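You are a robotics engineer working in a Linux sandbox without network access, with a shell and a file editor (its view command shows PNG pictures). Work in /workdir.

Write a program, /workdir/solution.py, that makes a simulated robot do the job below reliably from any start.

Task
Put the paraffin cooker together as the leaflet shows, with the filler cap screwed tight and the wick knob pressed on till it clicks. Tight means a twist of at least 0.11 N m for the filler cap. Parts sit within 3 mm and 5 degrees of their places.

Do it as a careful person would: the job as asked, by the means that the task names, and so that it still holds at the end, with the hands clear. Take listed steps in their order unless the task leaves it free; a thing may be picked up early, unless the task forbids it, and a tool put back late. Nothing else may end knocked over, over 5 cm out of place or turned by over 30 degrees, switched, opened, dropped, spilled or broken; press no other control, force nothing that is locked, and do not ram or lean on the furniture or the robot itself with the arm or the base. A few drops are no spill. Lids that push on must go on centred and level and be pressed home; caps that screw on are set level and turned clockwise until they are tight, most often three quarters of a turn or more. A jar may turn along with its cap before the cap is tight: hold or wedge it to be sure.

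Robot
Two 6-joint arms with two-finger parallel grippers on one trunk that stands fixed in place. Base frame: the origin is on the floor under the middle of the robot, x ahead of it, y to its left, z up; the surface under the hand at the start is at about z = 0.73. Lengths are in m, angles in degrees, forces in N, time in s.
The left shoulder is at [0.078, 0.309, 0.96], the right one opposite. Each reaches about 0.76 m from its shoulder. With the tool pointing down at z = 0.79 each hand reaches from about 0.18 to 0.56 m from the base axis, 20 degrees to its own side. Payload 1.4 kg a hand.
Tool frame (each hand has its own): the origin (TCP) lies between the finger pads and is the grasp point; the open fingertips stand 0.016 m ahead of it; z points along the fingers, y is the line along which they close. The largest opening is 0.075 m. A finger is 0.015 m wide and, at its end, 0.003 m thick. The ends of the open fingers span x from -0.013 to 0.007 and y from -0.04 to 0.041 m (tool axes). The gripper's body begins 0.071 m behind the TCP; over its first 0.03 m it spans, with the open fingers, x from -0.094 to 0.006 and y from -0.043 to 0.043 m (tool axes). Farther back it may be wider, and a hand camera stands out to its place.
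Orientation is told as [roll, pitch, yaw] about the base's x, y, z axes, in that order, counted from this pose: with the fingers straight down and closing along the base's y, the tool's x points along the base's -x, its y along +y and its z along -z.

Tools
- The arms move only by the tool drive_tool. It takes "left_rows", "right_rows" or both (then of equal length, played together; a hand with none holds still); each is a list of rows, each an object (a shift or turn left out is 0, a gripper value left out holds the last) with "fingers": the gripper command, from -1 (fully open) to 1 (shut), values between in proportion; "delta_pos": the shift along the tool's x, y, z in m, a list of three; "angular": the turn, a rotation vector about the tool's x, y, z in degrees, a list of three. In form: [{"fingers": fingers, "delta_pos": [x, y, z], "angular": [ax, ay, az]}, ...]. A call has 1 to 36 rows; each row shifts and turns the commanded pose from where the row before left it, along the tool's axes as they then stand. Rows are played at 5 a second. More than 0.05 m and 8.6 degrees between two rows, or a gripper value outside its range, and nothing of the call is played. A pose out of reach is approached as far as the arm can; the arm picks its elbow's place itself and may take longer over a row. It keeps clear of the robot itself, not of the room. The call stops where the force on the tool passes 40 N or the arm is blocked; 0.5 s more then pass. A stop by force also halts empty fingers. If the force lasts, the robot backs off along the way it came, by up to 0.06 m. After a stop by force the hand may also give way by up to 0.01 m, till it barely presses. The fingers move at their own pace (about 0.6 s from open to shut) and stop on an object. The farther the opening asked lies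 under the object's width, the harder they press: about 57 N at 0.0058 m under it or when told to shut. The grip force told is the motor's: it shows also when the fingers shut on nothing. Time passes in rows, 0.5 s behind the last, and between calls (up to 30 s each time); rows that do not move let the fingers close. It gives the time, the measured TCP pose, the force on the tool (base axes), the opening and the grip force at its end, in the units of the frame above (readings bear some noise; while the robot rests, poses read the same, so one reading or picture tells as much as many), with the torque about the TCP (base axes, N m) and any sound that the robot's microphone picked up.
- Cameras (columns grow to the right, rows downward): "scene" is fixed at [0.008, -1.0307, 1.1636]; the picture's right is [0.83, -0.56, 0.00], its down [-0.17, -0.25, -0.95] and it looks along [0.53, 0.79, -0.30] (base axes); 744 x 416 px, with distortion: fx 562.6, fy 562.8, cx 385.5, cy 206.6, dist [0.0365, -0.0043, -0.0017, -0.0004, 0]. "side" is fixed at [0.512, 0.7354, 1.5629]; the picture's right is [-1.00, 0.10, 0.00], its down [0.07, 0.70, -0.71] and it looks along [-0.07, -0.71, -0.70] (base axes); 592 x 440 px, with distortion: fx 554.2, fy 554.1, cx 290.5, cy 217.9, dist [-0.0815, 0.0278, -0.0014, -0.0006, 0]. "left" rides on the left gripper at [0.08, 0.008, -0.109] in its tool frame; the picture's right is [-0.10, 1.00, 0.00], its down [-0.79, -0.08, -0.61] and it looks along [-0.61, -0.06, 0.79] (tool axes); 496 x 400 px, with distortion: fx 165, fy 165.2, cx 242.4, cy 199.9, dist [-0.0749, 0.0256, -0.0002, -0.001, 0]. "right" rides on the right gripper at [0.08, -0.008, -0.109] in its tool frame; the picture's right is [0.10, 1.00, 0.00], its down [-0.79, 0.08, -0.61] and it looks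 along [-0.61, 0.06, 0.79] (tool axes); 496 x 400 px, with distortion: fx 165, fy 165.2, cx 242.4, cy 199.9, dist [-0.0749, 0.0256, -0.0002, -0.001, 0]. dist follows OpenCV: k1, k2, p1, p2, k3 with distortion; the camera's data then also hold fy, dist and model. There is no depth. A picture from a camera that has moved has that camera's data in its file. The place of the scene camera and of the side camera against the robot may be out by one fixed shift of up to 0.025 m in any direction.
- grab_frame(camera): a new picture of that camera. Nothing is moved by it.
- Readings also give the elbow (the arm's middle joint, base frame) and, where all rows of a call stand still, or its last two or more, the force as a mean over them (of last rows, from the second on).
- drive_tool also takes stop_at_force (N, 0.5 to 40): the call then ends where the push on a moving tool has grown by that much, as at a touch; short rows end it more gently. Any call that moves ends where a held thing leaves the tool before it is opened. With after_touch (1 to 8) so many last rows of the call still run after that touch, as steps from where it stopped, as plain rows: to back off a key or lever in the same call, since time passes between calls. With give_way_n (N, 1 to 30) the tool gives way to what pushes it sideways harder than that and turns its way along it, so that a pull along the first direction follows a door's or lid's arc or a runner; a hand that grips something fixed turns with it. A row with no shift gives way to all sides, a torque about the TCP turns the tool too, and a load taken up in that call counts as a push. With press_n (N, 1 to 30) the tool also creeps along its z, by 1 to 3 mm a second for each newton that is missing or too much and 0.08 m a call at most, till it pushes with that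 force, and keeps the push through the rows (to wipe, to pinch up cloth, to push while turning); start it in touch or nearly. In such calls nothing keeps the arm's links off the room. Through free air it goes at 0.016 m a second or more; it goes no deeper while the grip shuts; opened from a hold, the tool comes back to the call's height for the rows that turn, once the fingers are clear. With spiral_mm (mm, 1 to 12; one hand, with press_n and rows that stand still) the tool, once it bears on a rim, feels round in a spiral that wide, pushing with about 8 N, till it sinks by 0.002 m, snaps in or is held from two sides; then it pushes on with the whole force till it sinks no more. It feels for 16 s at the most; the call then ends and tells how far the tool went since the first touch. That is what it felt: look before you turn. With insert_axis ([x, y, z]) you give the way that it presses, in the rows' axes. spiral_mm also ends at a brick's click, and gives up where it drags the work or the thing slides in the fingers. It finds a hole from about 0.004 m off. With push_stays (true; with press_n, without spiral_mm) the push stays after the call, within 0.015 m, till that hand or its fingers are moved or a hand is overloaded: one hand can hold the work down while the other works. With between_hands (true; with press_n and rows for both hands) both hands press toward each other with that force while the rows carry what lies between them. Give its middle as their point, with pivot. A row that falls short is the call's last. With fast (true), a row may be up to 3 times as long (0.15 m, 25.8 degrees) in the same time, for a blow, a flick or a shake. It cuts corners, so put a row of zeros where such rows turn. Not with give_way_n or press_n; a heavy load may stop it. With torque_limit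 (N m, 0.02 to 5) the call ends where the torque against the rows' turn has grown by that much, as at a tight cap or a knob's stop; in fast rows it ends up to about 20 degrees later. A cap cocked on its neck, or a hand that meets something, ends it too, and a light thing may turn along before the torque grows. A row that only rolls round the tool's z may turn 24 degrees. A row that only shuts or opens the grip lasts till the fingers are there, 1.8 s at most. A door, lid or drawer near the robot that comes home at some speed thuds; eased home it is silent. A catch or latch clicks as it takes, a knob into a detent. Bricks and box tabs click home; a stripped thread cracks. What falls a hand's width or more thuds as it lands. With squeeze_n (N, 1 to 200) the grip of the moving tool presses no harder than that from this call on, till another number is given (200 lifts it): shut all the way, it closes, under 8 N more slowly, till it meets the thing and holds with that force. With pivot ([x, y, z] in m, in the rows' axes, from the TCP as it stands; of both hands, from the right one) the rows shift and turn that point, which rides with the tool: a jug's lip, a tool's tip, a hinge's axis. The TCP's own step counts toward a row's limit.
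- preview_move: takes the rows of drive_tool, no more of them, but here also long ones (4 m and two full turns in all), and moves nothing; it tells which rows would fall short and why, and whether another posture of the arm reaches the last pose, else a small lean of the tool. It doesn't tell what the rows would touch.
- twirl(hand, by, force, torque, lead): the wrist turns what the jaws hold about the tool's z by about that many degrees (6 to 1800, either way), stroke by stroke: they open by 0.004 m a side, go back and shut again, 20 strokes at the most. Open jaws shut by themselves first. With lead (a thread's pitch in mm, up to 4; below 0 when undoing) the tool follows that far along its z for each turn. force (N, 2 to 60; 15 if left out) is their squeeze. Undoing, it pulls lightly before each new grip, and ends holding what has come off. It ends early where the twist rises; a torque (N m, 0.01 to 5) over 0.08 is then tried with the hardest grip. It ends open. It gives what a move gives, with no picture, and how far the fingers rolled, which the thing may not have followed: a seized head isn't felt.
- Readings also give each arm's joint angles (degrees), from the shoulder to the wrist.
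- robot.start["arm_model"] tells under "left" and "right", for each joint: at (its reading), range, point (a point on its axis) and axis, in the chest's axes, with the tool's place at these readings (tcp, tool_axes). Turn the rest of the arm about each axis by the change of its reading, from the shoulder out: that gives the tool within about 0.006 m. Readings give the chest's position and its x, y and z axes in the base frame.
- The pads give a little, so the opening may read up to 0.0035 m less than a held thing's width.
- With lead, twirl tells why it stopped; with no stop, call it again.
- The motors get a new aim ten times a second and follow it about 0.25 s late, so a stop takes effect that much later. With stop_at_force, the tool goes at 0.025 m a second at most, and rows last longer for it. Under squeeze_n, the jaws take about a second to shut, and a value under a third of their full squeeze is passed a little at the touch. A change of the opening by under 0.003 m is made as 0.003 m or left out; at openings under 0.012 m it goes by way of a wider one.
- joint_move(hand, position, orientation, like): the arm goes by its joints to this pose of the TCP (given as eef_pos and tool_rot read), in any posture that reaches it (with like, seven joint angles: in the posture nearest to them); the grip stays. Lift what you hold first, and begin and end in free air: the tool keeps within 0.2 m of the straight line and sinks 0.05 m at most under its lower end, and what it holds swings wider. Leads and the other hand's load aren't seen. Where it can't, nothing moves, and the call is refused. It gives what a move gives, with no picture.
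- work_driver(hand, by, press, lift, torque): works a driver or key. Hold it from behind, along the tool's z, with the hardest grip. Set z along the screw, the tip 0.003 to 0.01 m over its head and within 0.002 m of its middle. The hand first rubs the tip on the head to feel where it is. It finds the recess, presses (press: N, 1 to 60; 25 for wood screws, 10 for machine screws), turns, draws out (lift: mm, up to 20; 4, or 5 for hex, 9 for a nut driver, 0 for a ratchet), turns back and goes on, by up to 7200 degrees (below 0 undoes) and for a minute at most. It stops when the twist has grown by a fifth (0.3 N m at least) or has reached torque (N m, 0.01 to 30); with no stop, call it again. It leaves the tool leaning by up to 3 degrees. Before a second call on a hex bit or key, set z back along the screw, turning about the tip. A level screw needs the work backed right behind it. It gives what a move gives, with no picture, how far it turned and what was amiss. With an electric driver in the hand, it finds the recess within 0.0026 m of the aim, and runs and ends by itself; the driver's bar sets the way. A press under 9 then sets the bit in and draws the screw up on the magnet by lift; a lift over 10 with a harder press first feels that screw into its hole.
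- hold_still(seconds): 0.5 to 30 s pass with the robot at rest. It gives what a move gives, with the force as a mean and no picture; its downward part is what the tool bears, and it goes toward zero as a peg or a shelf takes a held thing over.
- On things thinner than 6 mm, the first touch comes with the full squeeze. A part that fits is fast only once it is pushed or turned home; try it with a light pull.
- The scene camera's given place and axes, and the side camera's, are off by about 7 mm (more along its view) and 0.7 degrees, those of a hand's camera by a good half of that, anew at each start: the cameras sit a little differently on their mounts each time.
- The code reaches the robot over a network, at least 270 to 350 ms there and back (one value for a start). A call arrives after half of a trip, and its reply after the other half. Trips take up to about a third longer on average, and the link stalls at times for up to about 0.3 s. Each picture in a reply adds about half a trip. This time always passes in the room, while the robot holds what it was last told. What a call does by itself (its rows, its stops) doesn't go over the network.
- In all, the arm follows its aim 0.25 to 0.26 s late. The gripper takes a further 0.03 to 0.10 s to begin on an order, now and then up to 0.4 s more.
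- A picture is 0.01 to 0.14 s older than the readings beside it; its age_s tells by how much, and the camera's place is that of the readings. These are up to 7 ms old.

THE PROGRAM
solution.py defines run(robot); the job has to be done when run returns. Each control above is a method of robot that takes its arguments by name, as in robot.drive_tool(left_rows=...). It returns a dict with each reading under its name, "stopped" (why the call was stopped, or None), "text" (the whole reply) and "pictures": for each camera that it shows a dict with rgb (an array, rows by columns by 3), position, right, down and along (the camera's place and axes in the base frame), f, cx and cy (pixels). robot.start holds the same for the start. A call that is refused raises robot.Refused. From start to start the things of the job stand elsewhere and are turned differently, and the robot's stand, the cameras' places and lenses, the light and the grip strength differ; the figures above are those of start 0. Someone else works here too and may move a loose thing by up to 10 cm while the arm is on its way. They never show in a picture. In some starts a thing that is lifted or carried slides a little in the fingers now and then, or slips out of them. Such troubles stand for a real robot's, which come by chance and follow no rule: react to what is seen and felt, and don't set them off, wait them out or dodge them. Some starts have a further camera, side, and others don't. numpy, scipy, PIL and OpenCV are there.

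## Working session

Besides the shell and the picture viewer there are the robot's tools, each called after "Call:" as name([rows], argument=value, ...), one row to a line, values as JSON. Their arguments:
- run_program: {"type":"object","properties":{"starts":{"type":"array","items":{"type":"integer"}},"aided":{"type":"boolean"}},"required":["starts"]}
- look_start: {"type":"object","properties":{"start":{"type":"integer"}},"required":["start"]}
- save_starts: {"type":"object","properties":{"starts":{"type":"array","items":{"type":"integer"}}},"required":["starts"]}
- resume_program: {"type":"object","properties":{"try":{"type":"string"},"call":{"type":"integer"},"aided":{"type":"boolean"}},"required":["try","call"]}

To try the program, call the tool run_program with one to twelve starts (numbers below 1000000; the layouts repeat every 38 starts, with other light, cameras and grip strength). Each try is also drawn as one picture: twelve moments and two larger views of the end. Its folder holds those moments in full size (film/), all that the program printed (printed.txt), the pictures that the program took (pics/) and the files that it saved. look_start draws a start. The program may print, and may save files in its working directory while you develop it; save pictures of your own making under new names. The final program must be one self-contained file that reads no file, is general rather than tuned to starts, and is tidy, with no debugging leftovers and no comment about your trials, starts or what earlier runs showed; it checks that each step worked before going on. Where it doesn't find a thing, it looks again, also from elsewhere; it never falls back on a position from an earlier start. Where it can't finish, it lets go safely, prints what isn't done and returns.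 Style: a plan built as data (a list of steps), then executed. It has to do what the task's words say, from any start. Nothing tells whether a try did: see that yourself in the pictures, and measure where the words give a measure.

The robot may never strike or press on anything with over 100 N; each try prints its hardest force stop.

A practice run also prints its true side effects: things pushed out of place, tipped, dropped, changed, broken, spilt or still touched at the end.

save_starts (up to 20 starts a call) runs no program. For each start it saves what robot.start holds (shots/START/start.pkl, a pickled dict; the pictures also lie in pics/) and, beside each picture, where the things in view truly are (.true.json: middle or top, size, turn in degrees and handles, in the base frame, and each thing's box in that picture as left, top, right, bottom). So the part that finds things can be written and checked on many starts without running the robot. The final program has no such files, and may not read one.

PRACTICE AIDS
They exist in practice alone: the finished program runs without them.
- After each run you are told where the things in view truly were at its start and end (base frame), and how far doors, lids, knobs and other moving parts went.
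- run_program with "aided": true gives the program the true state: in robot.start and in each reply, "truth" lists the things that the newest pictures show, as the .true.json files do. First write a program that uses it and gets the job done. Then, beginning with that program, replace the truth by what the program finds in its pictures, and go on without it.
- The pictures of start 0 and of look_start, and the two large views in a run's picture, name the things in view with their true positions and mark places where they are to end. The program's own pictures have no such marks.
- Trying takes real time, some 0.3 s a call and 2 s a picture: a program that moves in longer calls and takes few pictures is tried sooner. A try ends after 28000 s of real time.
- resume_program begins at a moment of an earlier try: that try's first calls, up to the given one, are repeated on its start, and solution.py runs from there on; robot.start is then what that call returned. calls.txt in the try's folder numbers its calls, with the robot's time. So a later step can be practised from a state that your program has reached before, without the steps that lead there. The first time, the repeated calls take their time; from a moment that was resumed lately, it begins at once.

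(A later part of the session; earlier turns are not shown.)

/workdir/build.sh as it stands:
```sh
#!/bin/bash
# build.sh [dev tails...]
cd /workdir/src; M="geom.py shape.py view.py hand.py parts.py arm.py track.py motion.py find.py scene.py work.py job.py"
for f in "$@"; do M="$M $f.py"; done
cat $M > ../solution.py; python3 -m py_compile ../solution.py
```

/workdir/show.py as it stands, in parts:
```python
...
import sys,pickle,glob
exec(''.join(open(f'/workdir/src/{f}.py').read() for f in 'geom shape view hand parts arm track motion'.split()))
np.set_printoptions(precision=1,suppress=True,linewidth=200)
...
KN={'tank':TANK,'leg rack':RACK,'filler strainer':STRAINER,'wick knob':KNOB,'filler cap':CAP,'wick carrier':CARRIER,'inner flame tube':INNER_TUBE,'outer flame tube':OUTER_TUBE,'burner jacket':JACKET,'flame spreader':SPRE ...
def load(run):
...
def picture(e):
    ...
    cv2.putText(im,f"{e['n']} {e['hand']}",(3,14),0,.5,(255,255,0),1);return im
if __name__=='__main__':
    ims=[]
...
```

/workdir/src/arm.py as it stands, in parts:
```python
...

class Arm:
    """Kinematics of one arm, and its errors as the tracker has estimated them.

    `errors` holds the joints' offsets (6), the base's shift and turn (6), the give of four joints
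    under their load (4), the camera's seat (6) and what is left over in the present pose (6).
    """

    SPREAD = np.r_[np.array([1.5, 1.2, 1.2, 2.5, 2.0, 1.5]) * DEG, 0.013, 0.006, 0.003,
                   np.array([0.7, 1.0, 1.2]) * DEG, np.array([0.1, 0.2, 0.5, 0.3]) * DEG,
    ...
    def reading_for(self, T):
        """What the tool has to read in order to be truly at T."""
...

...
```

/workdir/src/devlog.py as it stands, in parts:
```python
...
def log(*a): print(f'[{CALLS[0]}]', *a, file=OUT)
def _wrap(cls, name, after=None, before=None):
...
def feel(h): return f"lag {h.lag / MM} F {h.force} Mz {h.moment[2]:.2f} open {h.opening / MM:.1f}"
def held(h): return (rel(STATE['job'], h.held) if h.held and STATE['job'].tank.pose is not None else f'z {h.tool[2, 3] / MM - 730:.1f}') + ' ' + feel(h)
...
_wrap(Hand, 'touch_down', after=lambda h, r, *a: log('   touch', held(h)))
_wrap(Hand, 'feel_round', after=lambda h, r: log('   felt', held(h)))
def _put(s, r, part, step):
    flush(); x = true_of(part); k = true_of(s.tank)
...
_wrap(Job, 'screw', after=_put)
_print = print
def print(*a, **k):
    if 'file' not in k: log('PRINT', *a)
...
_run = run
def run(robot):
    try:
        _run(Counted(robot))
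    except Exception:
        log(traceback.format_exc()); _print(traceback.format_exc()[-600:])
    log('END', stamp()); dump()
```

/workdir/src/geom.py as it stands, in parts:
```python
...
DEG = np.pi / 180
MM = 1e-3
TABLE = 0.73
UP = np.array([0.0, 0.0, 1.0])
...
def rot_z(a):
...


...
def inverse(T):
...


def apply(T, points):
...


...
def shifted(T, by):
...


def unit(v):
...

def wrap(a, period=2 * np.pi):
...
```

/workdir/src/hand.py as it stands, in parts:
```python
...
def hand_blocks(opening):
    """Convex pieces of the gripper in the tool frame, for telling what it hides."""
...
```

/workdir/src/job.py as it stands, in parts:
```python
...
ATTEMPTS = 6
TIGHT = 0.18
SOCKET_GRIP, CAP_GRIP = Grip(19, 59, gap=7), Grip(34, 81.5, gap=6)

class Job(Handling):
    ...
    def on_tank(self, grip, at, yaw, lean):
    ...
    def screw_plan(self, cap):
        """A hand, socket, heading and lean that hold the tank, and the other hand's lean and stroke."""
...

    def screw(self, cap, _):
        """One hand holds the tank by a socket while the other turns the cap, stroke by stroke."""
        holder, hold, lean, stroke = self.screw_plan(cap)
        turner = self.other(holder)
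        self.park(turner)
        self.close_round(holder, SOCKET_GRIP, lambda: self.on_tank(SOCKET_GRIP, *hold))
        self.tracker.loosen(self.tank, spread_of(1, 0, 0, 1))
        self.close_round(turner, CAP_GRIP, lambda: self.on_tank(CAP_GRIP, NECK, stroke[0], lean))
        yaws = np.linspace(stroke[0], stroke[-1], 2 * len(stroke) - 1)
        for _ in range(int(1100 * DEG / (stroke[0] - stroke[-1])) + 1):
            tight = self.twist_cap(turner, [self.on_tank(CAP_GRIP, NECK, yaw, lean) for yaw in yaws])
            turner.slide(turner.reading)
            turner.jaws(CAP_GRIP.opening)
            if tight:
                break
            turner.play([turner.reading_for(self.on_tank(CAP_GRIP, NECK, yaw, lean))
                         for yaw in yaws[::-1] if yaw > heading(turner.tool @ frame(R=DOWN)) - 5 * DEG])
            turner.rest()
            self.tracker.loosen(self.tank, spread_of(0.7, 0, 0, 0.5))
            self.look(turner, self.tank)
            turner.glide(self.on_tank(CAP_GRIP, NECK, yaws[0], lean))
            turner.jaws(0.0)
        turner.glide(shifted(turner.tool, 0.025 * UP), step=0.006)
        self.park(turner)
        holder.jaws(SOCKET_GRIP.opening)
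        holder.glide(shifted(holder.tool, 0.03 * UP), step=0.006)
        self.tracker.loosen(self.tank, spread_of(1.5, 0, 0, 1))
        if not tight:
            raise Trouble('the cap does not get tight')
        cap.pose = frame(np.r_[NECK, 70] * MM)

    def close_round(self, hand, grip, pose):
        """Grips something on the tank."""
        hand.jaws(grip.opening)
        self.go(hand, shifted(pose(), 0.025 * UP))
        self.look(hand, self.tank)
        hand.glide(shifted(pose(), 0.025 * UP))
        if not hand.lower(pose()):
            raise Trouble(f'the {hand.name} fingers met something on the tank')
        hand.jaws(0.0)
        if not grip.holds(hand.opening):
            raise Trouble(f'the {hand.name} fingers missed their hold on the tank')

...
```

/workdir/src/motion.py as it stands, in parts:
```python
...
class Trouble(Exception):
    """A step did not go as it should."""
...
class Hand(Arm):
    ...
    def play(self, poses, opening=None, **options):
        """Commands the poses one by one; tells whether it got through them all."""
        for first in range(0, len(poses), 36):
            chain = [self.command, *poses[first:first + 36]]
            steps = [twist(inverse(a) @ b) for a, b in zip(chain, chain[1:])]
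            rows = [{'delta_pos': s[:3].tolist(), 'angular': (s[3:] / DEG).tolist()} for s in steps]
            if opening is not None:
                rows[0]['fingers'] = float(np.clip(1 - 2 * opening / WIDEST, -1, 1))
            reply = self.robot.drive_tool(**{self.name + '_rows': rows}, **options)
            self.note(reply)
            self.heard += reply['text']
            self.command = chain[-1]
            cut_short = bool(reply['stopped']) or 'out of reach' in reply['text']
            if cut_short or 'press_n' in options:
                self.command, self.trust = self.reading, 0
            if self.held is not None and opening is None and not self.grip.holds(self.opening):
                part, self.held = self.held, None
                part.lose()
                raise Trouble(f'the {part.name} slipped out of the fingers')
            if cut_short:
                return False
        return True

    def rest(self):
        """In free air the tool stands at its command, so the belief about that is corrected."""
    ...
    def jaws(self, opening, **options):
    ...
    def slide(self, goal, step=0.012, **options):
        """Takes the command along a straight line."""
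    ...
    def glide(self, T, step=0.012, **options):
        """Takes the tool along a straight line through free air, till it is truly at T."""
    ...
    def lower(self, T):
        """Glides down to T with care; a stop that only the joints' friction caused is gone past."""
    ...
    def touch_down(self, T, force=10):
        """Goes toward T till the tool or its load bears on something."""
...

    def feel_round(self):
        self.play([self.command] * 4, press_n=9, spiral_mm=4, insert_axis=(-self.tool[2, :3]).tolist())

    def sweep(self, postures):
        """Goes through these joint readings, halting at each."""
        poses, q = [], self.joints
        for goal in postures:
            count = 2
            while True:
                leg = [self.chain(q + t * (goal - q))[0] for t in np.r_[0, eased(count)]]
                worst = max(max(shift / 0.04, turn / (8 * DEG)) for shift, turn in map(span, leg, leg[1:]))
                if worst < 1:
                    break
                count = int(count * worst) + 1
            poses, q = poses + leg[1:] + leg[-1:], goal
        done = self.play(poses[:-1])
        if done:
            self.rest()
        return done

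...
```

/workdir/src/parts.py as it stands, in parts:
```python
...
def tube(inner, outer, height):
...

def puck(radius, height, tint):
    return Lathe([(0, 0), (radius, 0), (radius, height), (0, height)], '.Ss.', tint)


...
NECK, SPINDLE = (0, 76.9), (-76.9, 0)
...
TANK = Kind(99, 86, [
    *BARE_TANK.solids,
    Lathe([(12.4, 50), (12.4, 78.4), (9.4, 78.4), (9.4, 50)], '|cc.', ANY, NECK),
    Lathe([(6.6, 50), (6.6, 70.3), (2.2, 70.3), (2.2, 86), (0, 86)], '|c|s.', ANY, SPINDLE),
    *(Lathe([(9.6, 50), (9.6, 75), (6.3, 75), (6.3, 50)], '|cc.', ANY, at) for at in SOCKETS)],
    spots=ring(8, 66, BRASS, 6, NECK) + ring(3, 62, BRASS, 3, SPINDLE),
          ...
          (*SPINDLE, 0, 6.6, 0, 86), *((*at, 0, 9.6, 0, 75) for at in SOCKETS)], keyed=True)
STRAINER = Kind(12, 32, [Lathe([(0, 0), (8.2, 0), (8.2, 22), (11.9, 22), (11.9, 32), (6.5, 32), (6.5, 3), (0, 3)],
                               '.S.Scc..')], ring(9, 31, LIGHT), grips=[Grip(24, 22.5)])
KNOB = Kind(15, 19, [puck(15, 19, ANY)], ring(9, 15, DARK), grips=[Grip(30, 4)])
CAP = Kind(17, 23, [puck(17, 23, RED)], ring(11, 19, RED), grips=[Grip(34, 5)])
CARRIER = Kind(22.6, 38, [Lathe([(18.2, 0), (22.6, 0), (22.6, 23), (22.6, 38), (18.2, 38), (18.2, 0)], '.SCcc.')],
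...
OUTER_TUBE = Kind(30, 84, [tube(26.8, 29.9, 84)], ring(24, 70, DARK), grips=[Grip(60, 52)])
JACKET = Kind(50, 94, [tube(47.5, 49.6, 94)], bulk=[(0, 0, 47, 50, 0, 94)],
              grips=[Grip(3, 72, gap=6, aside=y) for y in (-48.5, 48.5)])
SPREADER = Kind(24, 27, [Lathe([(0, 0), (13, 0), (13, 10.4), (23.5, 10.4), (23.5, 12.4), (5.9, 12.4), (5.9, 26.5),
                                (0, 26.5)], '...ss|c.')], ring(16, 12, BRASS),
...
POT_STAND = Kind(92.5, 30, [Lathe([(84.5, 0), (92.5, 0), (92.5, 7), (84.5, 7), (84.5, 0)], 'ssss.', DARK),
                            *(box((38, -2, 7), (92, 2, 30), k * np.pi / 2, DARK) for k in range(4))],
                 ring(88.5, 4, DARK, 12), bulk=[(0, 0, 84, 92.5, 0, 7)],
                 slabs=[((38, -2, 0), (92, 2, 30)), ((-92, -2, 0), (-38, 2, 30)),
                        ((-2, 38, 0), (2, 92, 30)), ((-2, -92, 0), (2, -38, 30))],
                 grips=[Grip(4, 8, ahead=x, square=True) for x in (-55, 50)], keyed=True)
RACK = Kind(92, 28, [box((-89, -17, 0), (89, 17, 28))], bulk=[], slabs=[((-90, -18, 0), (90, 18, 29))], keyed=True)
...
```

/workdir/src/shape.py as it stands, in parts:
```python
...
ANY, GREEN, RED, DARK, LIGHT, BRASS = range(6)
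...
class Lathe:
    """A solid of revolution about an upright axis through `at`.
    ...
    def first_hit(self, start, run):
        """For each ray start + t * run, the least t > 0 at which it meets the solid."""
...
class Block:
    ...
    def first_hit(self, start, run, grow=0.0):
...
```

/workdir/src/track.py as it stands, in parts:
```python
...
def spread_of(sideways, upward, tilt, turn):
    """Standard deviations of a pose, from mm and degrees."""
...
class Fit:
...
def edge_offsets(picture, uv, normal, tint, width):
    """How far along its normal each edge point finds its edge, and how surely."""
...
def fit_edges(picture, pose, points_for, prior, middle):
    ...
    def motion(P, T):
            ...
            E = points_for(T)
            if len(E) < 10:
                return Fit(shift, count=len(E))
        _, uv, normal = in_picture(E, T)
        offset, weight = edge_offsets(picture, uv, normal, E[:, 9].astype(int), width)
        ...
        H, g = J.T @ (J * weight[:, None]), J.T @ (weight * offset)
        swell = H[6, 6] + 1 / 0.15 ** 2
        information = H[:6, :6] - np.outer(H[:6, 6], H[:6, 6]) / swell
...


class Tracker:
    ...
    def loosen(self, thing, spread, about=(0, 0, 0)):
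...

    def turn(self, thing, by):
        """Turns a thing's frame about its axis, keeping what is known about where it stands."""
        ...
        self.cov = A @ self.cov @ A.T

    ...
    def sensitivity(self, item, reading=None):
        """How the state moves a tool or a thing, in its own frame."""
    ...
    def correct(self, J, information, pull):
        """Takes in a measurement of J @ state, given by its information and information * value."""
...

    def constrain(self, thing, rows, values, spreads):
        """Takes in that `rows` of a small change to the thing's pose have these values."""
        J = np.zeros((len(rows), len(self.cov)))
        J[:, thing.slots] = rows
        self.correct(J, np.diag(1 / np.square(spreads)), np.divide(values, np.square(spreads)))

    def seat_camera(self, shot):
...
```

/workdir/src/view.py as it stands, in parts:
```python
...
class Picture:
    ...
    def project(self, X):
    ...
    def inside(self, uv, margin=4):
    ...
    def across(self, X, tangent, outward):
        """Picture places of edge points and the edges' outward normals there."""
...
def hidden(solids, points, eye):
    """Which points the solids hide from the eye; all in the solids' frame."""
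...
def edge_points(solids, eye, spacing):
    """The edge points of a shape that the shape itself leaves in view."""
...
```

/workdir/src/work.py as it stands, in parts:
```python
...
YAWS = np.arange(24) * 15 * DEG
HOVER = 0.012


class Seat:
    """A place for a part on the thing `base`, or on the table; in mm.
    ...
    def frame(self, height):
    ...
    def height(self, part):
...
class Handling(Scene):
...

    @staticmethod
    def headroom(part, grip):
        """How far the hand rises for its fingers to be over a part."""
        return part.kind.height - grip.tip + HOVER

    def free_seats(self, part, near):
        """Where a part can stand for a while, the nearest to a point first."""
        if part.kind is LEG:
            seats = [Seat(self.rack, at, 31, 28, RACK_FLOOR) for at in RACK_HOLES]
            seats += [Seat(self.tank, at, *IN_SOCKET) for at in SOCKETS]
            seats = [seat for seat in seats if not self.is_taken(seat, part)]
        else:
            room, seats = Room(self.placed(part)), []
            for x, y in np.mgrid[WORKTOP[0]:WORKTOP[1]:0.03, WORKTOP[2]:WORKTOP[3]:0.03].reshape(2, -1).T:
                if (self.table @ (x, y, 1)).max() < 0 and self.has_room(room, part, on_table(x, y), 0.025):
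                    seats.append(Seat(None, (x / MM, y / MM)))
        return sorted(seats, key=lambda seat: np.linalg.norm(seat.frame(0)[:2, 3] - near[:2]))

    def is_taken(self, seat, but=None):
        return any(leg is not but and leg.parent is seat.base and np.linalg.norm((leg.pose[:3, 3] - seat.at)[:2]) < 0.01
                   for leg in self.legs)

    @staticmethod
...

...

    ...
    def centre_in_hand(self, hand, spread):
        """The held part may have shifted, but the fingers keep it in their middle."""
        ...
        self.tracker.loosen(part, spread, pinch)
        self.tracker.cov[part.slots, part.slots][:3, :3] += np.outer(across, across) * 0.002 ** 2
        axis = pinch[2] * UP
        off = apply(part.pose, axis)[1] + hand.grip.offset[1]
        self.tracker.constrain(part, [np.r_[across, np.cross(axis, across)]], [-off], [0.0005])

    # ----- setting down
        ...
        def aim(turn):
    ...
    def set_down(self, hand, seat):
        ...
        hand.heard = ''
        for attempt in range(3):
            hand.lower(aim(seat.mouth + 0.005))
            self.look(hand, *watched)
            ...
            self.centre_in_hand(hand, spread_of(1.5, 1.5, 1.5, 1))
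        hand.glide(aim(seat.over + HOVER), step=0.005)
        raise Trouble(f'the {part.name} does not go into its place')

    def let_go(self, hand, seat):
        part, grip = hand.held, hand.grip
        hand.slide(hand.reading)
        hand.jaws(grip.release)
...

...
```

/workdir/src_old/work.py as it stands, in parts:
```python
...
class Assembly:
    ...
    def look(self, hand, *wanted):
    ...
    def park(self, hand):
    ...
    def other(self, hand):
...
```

```bash
cd /workdir; grep -h "heard" runs/009*/out.txt | sort | uniq -c | head; cat > relinfo.py <<'E'
import pickle,sys,numpy as np
name=sys.argv[1]
for run in sys.argv[2:]:
    S=pickle.load(open(f'/workdir/runs/{run}/shots.pkl','rb'));o=[]
    for e in S:
        T={t['name']:t for t in e['truth']} if e['truth'] else {}
        c=[t for t in e['truth'] or [] if name in t['name']];k=T.get('cooker tank')
        if not k: continue
        a=np.radians(k['yaw']+90);R=np.array([[np.cos(a),np.sin(a)],[-np.sin(a),np.cos(a)]])
        for c in c:
            d=R@np.subtract(c['centre'][:2],k['centre'][:2])*1000
            if np.hypot(*d)<100:
                n=[n for n in e['things'] if name in n and np.linalg.norm(e['things'][n][:2,3]-c['centre'][:2])<.03]
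                m=(np.linalg.inv(e['things']['tank'])@e['things'][n[0]])[:3,3]*1000 if n else np.zeros(3)
                s=f"({d[0]:.0f},{d[1]:.0f},{c['foot_top_z'][0]*1000-730:.0f}) y{(c['yaw']-k['yaw']+180)%360-180:.0f} t{c['tilt']} est({m[0]:.1f},{m[1]:.1f},{m[2]:.1f})"
                if not o or s.split(' est')[0]!=o[-1].split(':')[1].split(' est')[0]: o.append(f"{e['n']}:"+s)
    print(run,'\n   '.join(o[:12]))
E
python3 relinfo.py knob 009_start2 009_start6 009_start8 | head -30; grep -h "truth.*knob" runs/00[567]*/out.txt | cut -c1-250
```

```text
      1 [128]    SAYS heard: snap
      1 [81]    SAYS heard: snap
      1 [82]    SAYS heard: snap
009_start2 63:(-80,1,99) y-14 t0 est(-78.1,0.6,98.1)
   66:(-80,1,93) y-14 t0 est(-77.6,0.5,91.1)
   72:(-79,-1,94) y-14 t1 est(-75.5,-0.8,92.7)
   81:(-82,-2,95) y-15 t0 est(-77.7,-2.1,92.9)
   110:(-79,-1,98) y-60 t0 est(-78.0,-0.3,97.7)
   113:(-79,-1,91) y-59 t0 est(-78.1,-0.5,91.4)
   119:(-77,-1,72) y-59 t0 est(-76.9,0.0,72.0)
   132:(-77,-1,71) y-59 t0 est(-76.9,0.0,72.0)
   159:(-77,0,71) y-60 t0 est(-76.9,0.0,72.0)
   177:(-76,0,71) y-60 t0 est(-76.9,0.0,72.0)
   184:(-77,0,71) y-59 t0 est(-76.9,0.0,72.0)
   191:(-77,-1,71) y-59 t0 est(-76.9,-0.0,72.0)
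[81] truth {'name': 'wick knob', 'centre': [0.344, -0.01, 0.81], 'size': [0.03, 0.03, 0.019], 'yaw': -103.0, 'tilt': 0, 'foot_top_z': [0.801, 0.82]} [0.421, -0.006, 0.773] [418.6  -5.4 729.8]
[64] truth {'name': 'wick knob', 'centre': [0.354, -0.051, 0.81], 'size': [0.03, 0.03, 0.019], 'yaw': -103.0, 'tilt': 0, 'foot_top_z': [0.801, 0.82]} [0.431, -0.047, 0.773] [430.1 -47.3 730. ]Traceback (most recent call last):
  File "/workdir/relinfo.py", line 14, in <module>
    m=(np.linalg.inv(e['things']['tank'])@e['things'][n[0]])[:3,3]*1000 if n else np.zeros(3)
                     ~~~~~~~~~~~^^^^^^^^
KeyError: 'tank'
```

```bash
cd /workdir; python3 show.py 4 009_start2:knob:70:66,66n,72,72n,81,81n,113,113n
```

```text
(no output)
```

View /workdir/v/a.png

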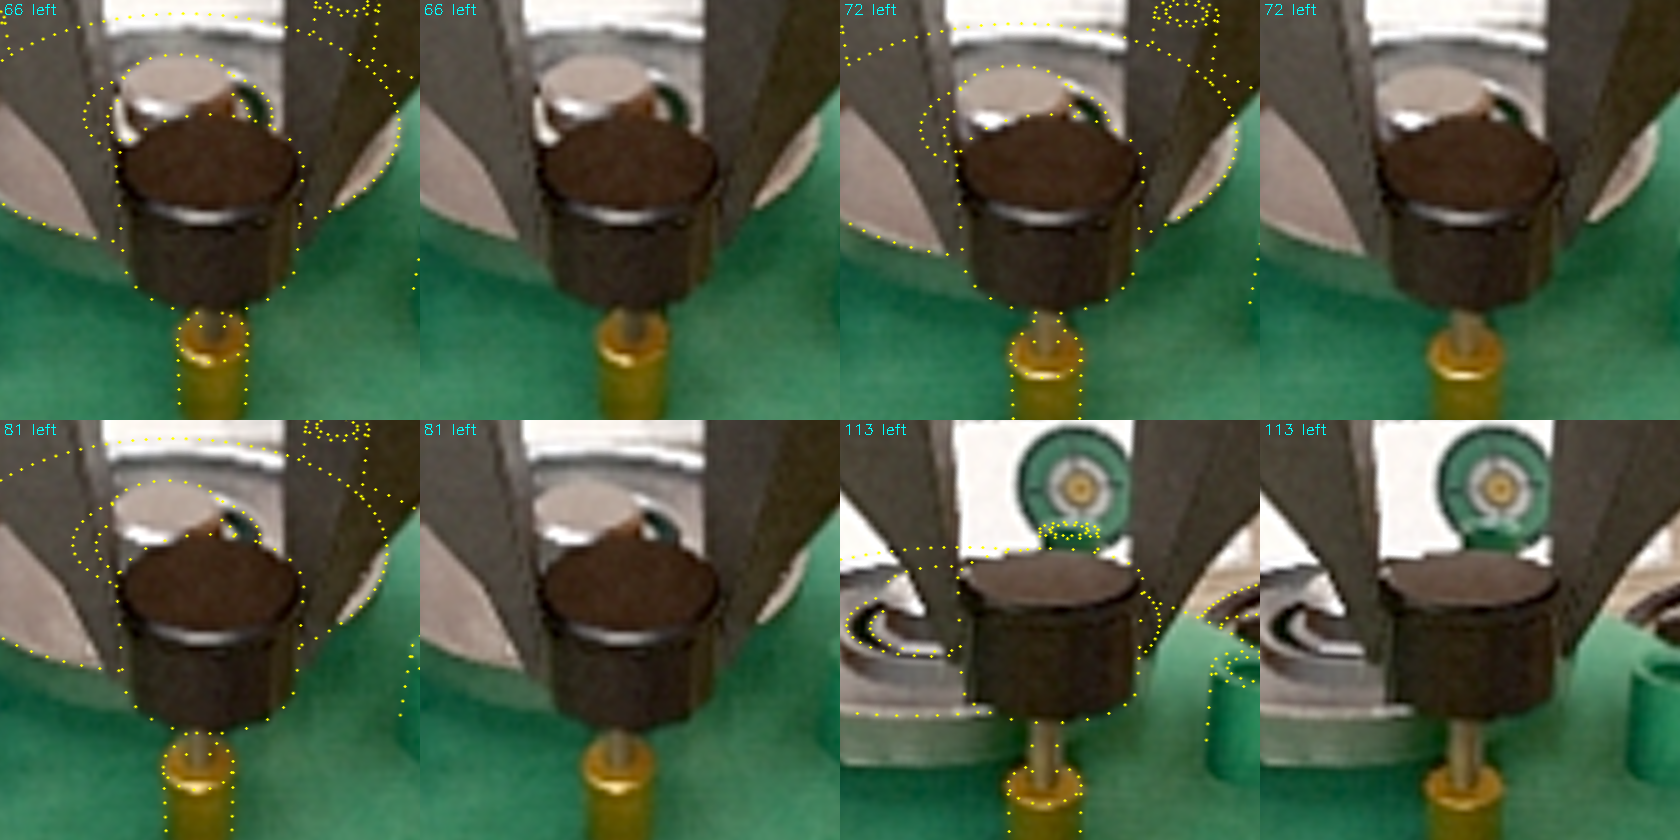

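```bash
cd /workdir; sed -n '66,90p' runs/009_start2/calls.txt | tr '\n' ';'; grep -h "first touch\|spiral" runs/00[4-7]*/out.txt | cut -c1-200 | head -20
```

```text
66 150.7 s grab_frame;67 152.3 s drive_tool;68 154.4 s drive_tool;69 156.2 s drive_tool;70 157.7 s drive_tool;71 158.7 s drive_tool;72 159.1 s grab_frame;73 161.0 s drive_tool;74 163.2 s drive_tool;75 165.0 s drive_tool;76 182.4 s drive_tool;77 184.3 s drive_tool;78 185.9 s drive_tool;79 187.1 s drive_tool;80 188.1 s drive_tool;81 188.4 s grab_frame;82 190.4 s drive_tool;83 192.6 s drive_tool;84 194.2 s drive_tool;85 211.7 s drive_tool;86 213.3 s drive_tool;87 215.0 s drive_tool;88 216.2 s drive_tool;89 217.5 s drive_tool;90 224.6 s drive_tool;
```

```bash
cd /workdir; export OMP_NUM_THREADS=1 OPENBLAS_NUM_THREADS=1; cat > swell.py <<'E'
"""mean outward edge offsets per kind and edge class, for things on the table (px and mm)"""
import sys,collections
sys.argv,runs=sys.argv[:1],sys.argv[1:]
exec(open('show.py').read().split("if __name__")[0])
R=collections.defaultdict(list)
for run in runs:
    for e in load(run).values():
        p=picture(e);cam=e['cam'];blocks=hand_blocks(e['opening'])
        for n,W in e['things'].items():
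            if n not in KN or (abs(W[2,3]-TABLE)>.002 and 'leg ' not in n): continue
            k=KN[n];T=inverse(cam)@W;far=np.linalg.norm(apply(T,k.middle))
            if far>.26: continue
            eye=inverse(T)[:3,3];E=edge_points(k.solids,eye,2*far/165)
            X=apply(T,E[:,:3]);ok=p.inside(p.project(X),5)&(X[:,2]>.42*np.linalg.norm(X,axis=1))
            P=apply(e['eye'],X)
            for b in blocks: ok&=~(b.first_hit(P,e['eye'][:3,3]-P,.003)<1)
            for m,V in e['things'].items():
                if m!=n and m in KN: ok&=~hidden(KN[m].solids,apply(inverse(V)@W,E[:,:3]),(inverse(V)@cam)[:3,3])
            E,X=E[ok],X[ok]
            if len(E)<20: continue
            uv,nm=p.across(X,E[:,3:6]@T[:3,:3].T,E[:,6:9]@T[:3,:3].T);off,w=edge_offsets(p,uv,nm,E[:,9].astype(int),.8)
            if w.mean()<.45: continue
            side=np.abs(E[:,5])>.5;r=np.round(np.hypot(E[:,0],E[:,1])/MM);z=np.round(E[:,2]/MM);near=(E[:,:2]@eye[:2]>0)
            if k in (TANK,RACK,POT_STAND): continue
            for i in range(len(E)):
                key=(n if 'leg' not in n else 'leg',('side',r[i]) if side[i] else (r[i],z[i],'near' if near[i] else 'far'))
                R[key].append((off[i],w[i],np.linalg.norm(X[i])/165/MM,runs.index(run)))
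last=None
for key in sorted(R,key=str):
    a=np.array(R[key])
    if len(a)<40: continue
    if key[0]!=last: print('\n'+key[0],end=': ');last=key[0]
    per=[f"{np.average(a[a[:,3]==i,0],weights=a[a[:,3]==i,1]+1e-9):+.2f}" for i in range(len(runs)) if (a[:,3]==i).sum()>8]
    print(f"\n    {tuple(x if isinstance(x,str) else int(x) for x in key[1])} n{len(a)} w{a[:,1].mean():.2f} {np.average(a[:,0]*a[:,2],weights=a[:,1]):+.2f}mm px {' '.join(per)}",end='')
E
python3 swell.py 009_start2 009_start6 009_start8 007_start2 007_start7 007_start36 007_start37 2>&1 | tail -90
```

```text
burner jacket: 
    ('side', 50) n240 w0.56 +0.48mm px +0.37 +0.57
    (48, 94, 'far') n138 w0.64 +0.78mm px +0.67 +0.69
    (48, 94, 'near') n193 w0.55 +0.45mm px +0.44 +0.75
    (50, 0, 'near') n166 w0.60 +0.27mm px +0.21 +0.25
    (50, 94, 'far') n155 w0.74 -0.04mm px -0.03 -0.04
    (50, 94, 'near') n218 w0.52 +0.30mm px +0.30 +0.39
cooker top: 
    ('side', 98) n195 w0.63 +0.14mm px +0.13 +0.35 +0.28 -0.20 +0.18 -0.04 -0.35
    (56, 15, 'near') n476 w0.72 +0.09mm px +0.15 +0.08 +0.35 +0.13 -0.01 -0.02
    (98, 12, 'near') n340 w0.43 -0.17mm px -0.57 -0.51 -0.15 +0.02 -0.10 +0.11 +0.06
    (98, 28, 'far') n518 w0.72 +0.05mm px +0.13 -0.14 +0.17 +0.01 -0.01 +0.06
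    (98, 28, 'near') n477 w0.70 +0.15mm px +0.12 +0.14 +0.12 +0.18 +0.19 +0.07 +0.32
    (99, 12, 'near') n60 w0.47 -0.24mm px -0.54 -0.14 -0.05
    (99, 28, 'far') n72 w0.72 +0.05mm px +0.04 +0.08 -0.06
    (99, 28, 'near') n70 w0.70 +0.16mm px +0.08 +0.18 +0.33
filler cap: 
    ('side', 17) n122 w0.56 -0.11mm px +0.31 -0.26 -0.91
    (17, 0, 'near') n100 w0.55 -0.39mm px -0.21 -0.60 -0.57
    (17, 23, 'far') n145 w0.64 -0.38mm px -0.19 -0.39 -0.74
filler strainer: 
    ('side', 12) n101 w0.66 -0.29mm px -0.22 -0.33 -0.32 -0.39 -0.20
    ('side', 8) n142 w0.55 +0.32mm px -0.15 +0.49 +0.36 +0.46 +0.22
    (12, 22, 'near') n194 w0.65 -0.18mm px -0.24 -0.16 -0.14 -0.29 -0.06
    (12, 32, 'far') n203 w0.72 -0.05mm px -0.17 -0.09 -0.23 -0.09 +0.26
    (12, 32, 'near') n206 w0.65 -0.15mm px -0.02 -0.14 -0.12 -0.15 -0.31
    (6, 32, 'far') n103 w0.70 -0.43mm px -0.53 -0.49 -0.09 -0.80 -0.20
    (6, 32, 'near') n101 w0.70 -0.43mm px -0.61 -0.52 -0.52 -0.85 +0.26
    (8, 0, 'near') n139 w0.58 -0.26mm px -0.12 -0.02 -0.15 -0.17 -0.48
flame spreader: 
    ('side', 6) n70 w0.43 +0.63mm px +0.75 +0.36
    (24, 10, 'near') n172 w0.66 +0.08mm px +0.22 -0.00
    (24, 12, 'far') n175 w0.66 +0.21mm px +0.32 +0.07
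    (6, 26, 'far') n53 w0.33 -0.11mm px -0.14 +0.03
    (6, 26, 'near') n51 w0.41 +0.44mm px +0.39 +0.44
inner flame tube: 
    ('side', 18) n411 w0.65 +0.06mm px +0.11 -0.10 +0.11
    (15, 85, 'far') n126 w0.56 -0.09mm px +0.36 +0.03 -0.33
    (15, 85, 'near') n126 w0.73 +0.08mm px +0.29 -0.05 +0.14
    (18, 0, 'near') n193 w0.52 -0.01mm px -0.06 +0.08 +0.04
    (18, 85, 'far') n147 w0.65 +0.12mm px +0.10 -0.00 +0.28
    (18, 85, 'near') n157 w0.63 +0.18mm px +0.12 +0.10 +0.33
leg: 
    ('side', 6) n4306 w0.64 -0.12mm px -0.34 -0.17 +0.04 +0.11 -0.11 -0.12 -0.03
    (4, 125, 'far') n319 w0.65 -0.09mm px -0.18 -0.03
    (6, 2, 'near') n144 w0.61 -0.20mm px -0.19 -0.13
outer flame tube: 
    ('side', 30) n922 w0.64 -0.21mm px -0.16 -0.14 -0.15 -0.22
    (27, 84, 'far') n550 w0.63 +0.07mm px -0.02 +0.29 +0.42 +0.05
    (27, 84, 'near') n578 w0.73 -0.04mm px -0.09 +0.02 -0.09
    (30, 0, 'near') n470 w0.70 -0.03mm px -0.03 +0.04 -0.12
    (30, 84, 'far') n611 w0.68 +0.03mm px +0.07 -0.11 +0.26 -0.02
    (30, 84, 'near') n711 w0.66 +0.09mm px +0.05 -0.01 +0.36
wick carrier: 
    ('side', 23) n2434 w0.65 -0.11mm px -0.11 +0.05 -0.25 -0.17 -0.16 +0.06
    (18, 38, 'far') n1725 w0.76 -0.15mm px -0.14 -0.07 +0.05 -0.05 -0.08 +0.09
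    (18, 38, 'near') n1876 w0.77 -0.04mm px -0.05 +0.17 -0.23 -0.17 +0.01 +0.18
    (23, 0, 'near') n2097 w0.72 -0.00mm px +0.03 -0.09 -0.39 +0.04 -0.10
    (23, 23, 'near') n2373 w0.65 +0.32mm px +0.17 +0.65 +0.56 +0.29 +0.35 +0.49
    (23, 38, 'far') n2138 w0.75 +0.14mm px +0.08 +0.47 +0.21 +0.17 +0.39 -0.09
    (23, 38, 'near') n2339 w0.75 -0.00mm px -0.01 +0.01 -0.04 +0.11 +0.06 +0.14
wick knob: 
    ('side', 15) n136 w0.63 -0.61mm px -0.54 -1.06 -0.51
    (15, 0, 'near') n167 w0.66 -0.55mm px -0.48 -0.87 -0.49
    (15, 19, 'far') n180 w0.55 -0.74mm px -0.61 -1.12 -0.74
```

```bash
cd /workdir; python3 - <<'E'
import re
def sub(f,a,b,n=1):
    s=open(f'/workdir/src/{f}.py').read();assert s.count(a)>=1,(f,a);open(f'/workdir/src/{f}.py','w').write(s.replace(a,b) if n==0 else s.replace(a,b,n))
sub('parts','''def puck(radius, height, tint):
    return Lathe([(0, 0), (radius, 0), (radius, height), (0, height)], '.Ss.', tint)''','''def puck(radius, height, tint):
    return Lathe([(0, 0.3), (radius, 0.3), (radius, height - 0.4), (0, height - 0.4)], '.Ss.', tint)''')
sub('parts','puck(15, 19, ANY)','puck(14.4, 19, ANY)')
sub('parts','puck(17, 23, RED)','puck(16.7, 23, RED)')
sub('parts','tube(47.5, 49.6, 94)','tube(47.2, 49.9, 94.2)')
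sub('parts','[(0, 0), (8.2, 0), (8.2, 22), (11.9, 22), (11.9, 32), (6.5, 32), (6.5, 3), (0, 3)]','[(0, 0.4), (8.4, 0.4), (8.4, 22), (11.7, 22), (11.7, 32), (7, 32), (7, 3), (0, 3)]')
sub('parts','(5.9, 12.4), (5.9, 26.5)','(6.2, 12.4), (6.2, 26.5)')
sub('track','1 / 0.15 ** 2','1 / 0.3 ** 2')
sub('track','''    def constrain(self, thing, rows, values, spreads):
        """Takes in that `rows` of a small change to the thing's pose have these values."""
        J = np.zeros((len(rows), len(self.cov)))
        J[:, thing.slots] = rows
        self.correct(J, np.diag(1 / np.square(spreads)), np.divide(values, np.square(spreads)))
''','''    def constrain(self, row, change, spread):
        """Takes in that `row` @ state has to change by this much."""
        self.correct(row[None], np.array([[spread ** -2]]), np.array([change / spread ** 2]))
''')
sub('work','''        off = apply(part.pose, axis)[1] + hand.grip.offset[1]
        self.tracker.constrain(part, [np.r_[across, np.cross(axis, across)]], [-off], [0.0005])
''','''        row = np.zeros(len(self.tracker.cov))
        row[part.slots] = np.r_[across, np.cross(axis, across)]
        self.tracker.constrain(row, -apply(part.pose, axis)[1] - hand.grip.offset[1], 0.0005)
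''')
s=open('/workdir/src/work.py').read()
a=s.index("        for attempt in range(3):\n            hand.lower(aim(seat.mouth + 0.005))");b=s.index("        hand.glide(aim(seat.over + HOVER), step=0.005)")
s=s[:a]+'''        for off in PROBES if seat.base else PROBES[:2]:
            hand.lower(aim(seat.mouth + 0.005))
            self.look(hand, *watched)
            by = rot_z(tool_yaw(hand.tool)) @ np.r_[off, 0] * MM
            hand.slide(hand.reading_for(shifted(aim(seat.mouth + 0.003), by)), 0.002)
            hand.touch_down(shifted(aim(seat.floor - 0.005), by))
            if seat.height(part) < seat.floor + 0.0035:
                return self.let_go(hand, seat)
            if seat.base is not None:
                self.caught_on_rim(hand, seat)
            hand.glide(shifted(hand.tool, max(seat.mouth + 0.006 - seat.height(part), 0.004) * UP), step=0.004)
'''+s[b:]
s=s.replace('''    def let_go(self, hand, seat):
        part, grip = hand.held, hand.grip
''','''    def caught_on_rim(self, hand, seat):
        """A part that bears on its seat's rim tells its height, which the camera cannot tell from its distance."""
        part, gap = hand.held, seat.mouth - seat.height(hand.held)
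        self.centre_in_hand(hand, spread_of(0.5, 0.5, 1, 0.5))
        self.tracker.loosen(part, spread_of(0, 0, 0, 0), along=apply(inverse(part.pose), hand.eye[:3, 3]) * 0.02)
        if abs(gap) < 0.005:
            self.tracker.constrain((self.tracker.sensitivity(part) - self.tracker.sensitivity(seat.base))[2], gap, 0.0005)
        self.tracker.loosen(seat.base, spread_of(0.5, 0, 0, 0.3))

    def let_go(self, hand, seat):
        part, grip = hand.held, hand.grip
        if seat.base is not None:
            self.tracker.loosen(seat.base, spread_of(0.7, 0, 0, 0.5))
''')
s=s.replace('''        self.tracker.loosen(part, spread_of(0, 0, 0, 0), along=apply(inverse(part.pose), hand.eye[:3, 3]) * 0.02)
''','''        self.tracker.loosen_along(part, unit(apply(inverse(part.pose), hand.eye[:3, 3])) * 0.003)
''')
s=s.replace('''        self.tracker.cov[part.slots, part.slots][:3, :3] += np.outer(across, across) * 0.002 ** 2
''','''        self.tracker.loosen_along(part, across * 0.002)
''')
s=s.replace("HOVER = 0.012\n","""HOVER = 0.012
# Where a part is tried round its seat: mm along and across the camera's line of sight.
PROBES = [(0, 0), (0, 0), (-1.5, 0), (1.5, 0), (0, -1.5), (0, 1.5), (-3, 0), (3, 0)]
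""")
open('/workdir/src/work.py','w').write(s)
sub('track','''    def turn(self, thing, by):''','''    def loosen_along(self, thing, shift):
        self.cov[thing.slots, thing.slots][:3, :3] += np.outer(shift, shift)

    def turn(self, thing, by):''')
sub('arm','''class Arm:''','''def tool_yaw(T):
    return np.arctan2(-T[0, 1], T[1, 1])


class Arm:''')
s=open('/workdir/src/motion.py').read()
a=s.index("    def feel_round(self):");b=s.index("    def sweep(self")
open('/workdir/src/motion.py','w').write((s[:a]+s[b:]).replace("if cut_short or 'press_n' in options:","if cut_short:"))
sub('devlog',"_wrap(Hand, 'feel_round', after=lambda h, r: log('   felt', held(h)))\n","_wrap(Handling, 'caught_on_rim', after=lambda s, r, h, seat: log('   rim', held(h)))\n")

s=open('/workdir/src/job.py').read()
a=s.index("    def screw(self, cap, _):");b=s.index("    def close_round")
s=s[:a]+'''    def screw(self, cap, _):
        """One hand holds the tank by a socket while the other turns the cap, stroke by stroke."""
        holder, hold, lean, stroke = self.screw_plan(cap)
        turner, first, length = self.other(holder), stroke[0], stroke[0] - stroke[-1]

        def pose(turn):
            return self.on_tank(CAP_GRIP, NECK, first - turn, lean)

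        def progress():
            return length / 2 + wrap(first - length / 2 - tool_yaw(turner.tool))

        self.park(turner)
        self.close_round(holder, SOCKET_GRIP, lambda: self.on_tank(SOCKET_GRIP, *hold))
        self.tracker.loosen(self.tank, spread_of(1, 0, 0, 1))
        self.close_round(turner, CAP_GRIP, lambda: pose(0))
        for strokes_left in range(int(MOST_TURN / length), -1, -1):
            tight = self.twist_cap(turner, pose, progress, length)
            turner.slide(turner.reading)
            turner.jaws(CAP_GRIP.opening)
            self.tracker.loosen(self.tank, spread_of(0.7, 0, 0, 0.5))
            if tight or not strokes_left:
                break
            turner.play([turner.reading_for(pose(turn)) for turn in np.linspace(progress(), 0, int(length / DEG / 7) + 1)])
            turner.rest()
            self.look(turner, self.tank)
            turner.glide(pose(0))
            turner.jaws(0.0)
        turner.glide(shifted(turner.tool, 0.025 * UP), step=0.006)
        holder.slide(holder.reading)
        holder.jaws(SOCKET_GRIP.opening)
        holder.glide(shifted(holder.tool, 0.03 * UP), step=0.006)
        self.tracker.loosen(self.tank, spread_of(1.5, 0, 0, 1))
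        if not tight:
            raise Trouble('the cap does not get tight')
        cap.pose = frame(np.r_[NECK, 69.5] * MM)
        self.look(turner, self.tank)

'''+s[b:]
a=s.index("    @staticmethod\n    def twist_cap");b=s.index("\n\ndef run(robot)")
s=s[:a]+'''    @staticmethod
    def twist_cap(hand, pose, progress, length):
        """Turns the gripped cap through one stroke; tells whether it got tight.

        Where the twist ends the turn early, the hand goes on in small steps and reads the twist after each.
        """
        def turn_to(turns, **options):
            return hand.play([hand.reading_for(shifted(pose(turn), -(0.0015 + 0.0005 * turn) * UP)) for turn in turns],
                             **options)

        turn = 0
        while turn < length - 5 * DEG:
            if turn_to([*np.arange(turn + 5 * DEG, length, 5 * DEG), length], torque_limit=0.7 * TIGHT):
                break
            turn = progress()
            for _ in range(6):
                turn = min(turn + 4 * DEG, length)
                turn_to([turn] * 2)
                if hand.moment[2] > TIGHT:
                    return True
        return hand.moment[2] > TIGHT
'''+s[b:]
s=s.replace("TIGHT = 0.18\n","TIGHT, MOST_TURN = 0.22, 1100 * DEG\n")
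open('/workdir/src/job.py','w').write(s)
s=open('/workdir/src/devlog.py').read()
s=s.replace("_print = print\n","""_wrap(Hand, 'play', after=lambda h, r, *a, **k: STATE.get('twisting') and log('   twist', r, f'yaw {tool_yaw(h.tool) / DEG:.0f}', feel(h)))
_tw = Job.twist_cap
def _twist(*a):
    STATE['twisting'] = True; r = _tw(*a); STATE['twisting'] = False; return r
Job.twist_cap = staticmethod(_twist)
_print = print
""")
open('/workdir/src/devlog.py','w').write(s)
E
grep -n "constrain" src/*.py | grep -v "^src/x\|t_"; ./build.sh devlog && echo ok
```

```text
src/track.py:282:    def constrain(self, row, change, spread):
src/work.py:133:        self.tracker.constrain(row, -apply(part.pose, axis)[1] - hand.grip.offset[1], 0.0005)
src/work.py:183:            self.tracker.constrain((self.tracker.sensitivity(part) - self.tracker.sensitivity(seat.base))[2], gap, 0.0005)
ok
```

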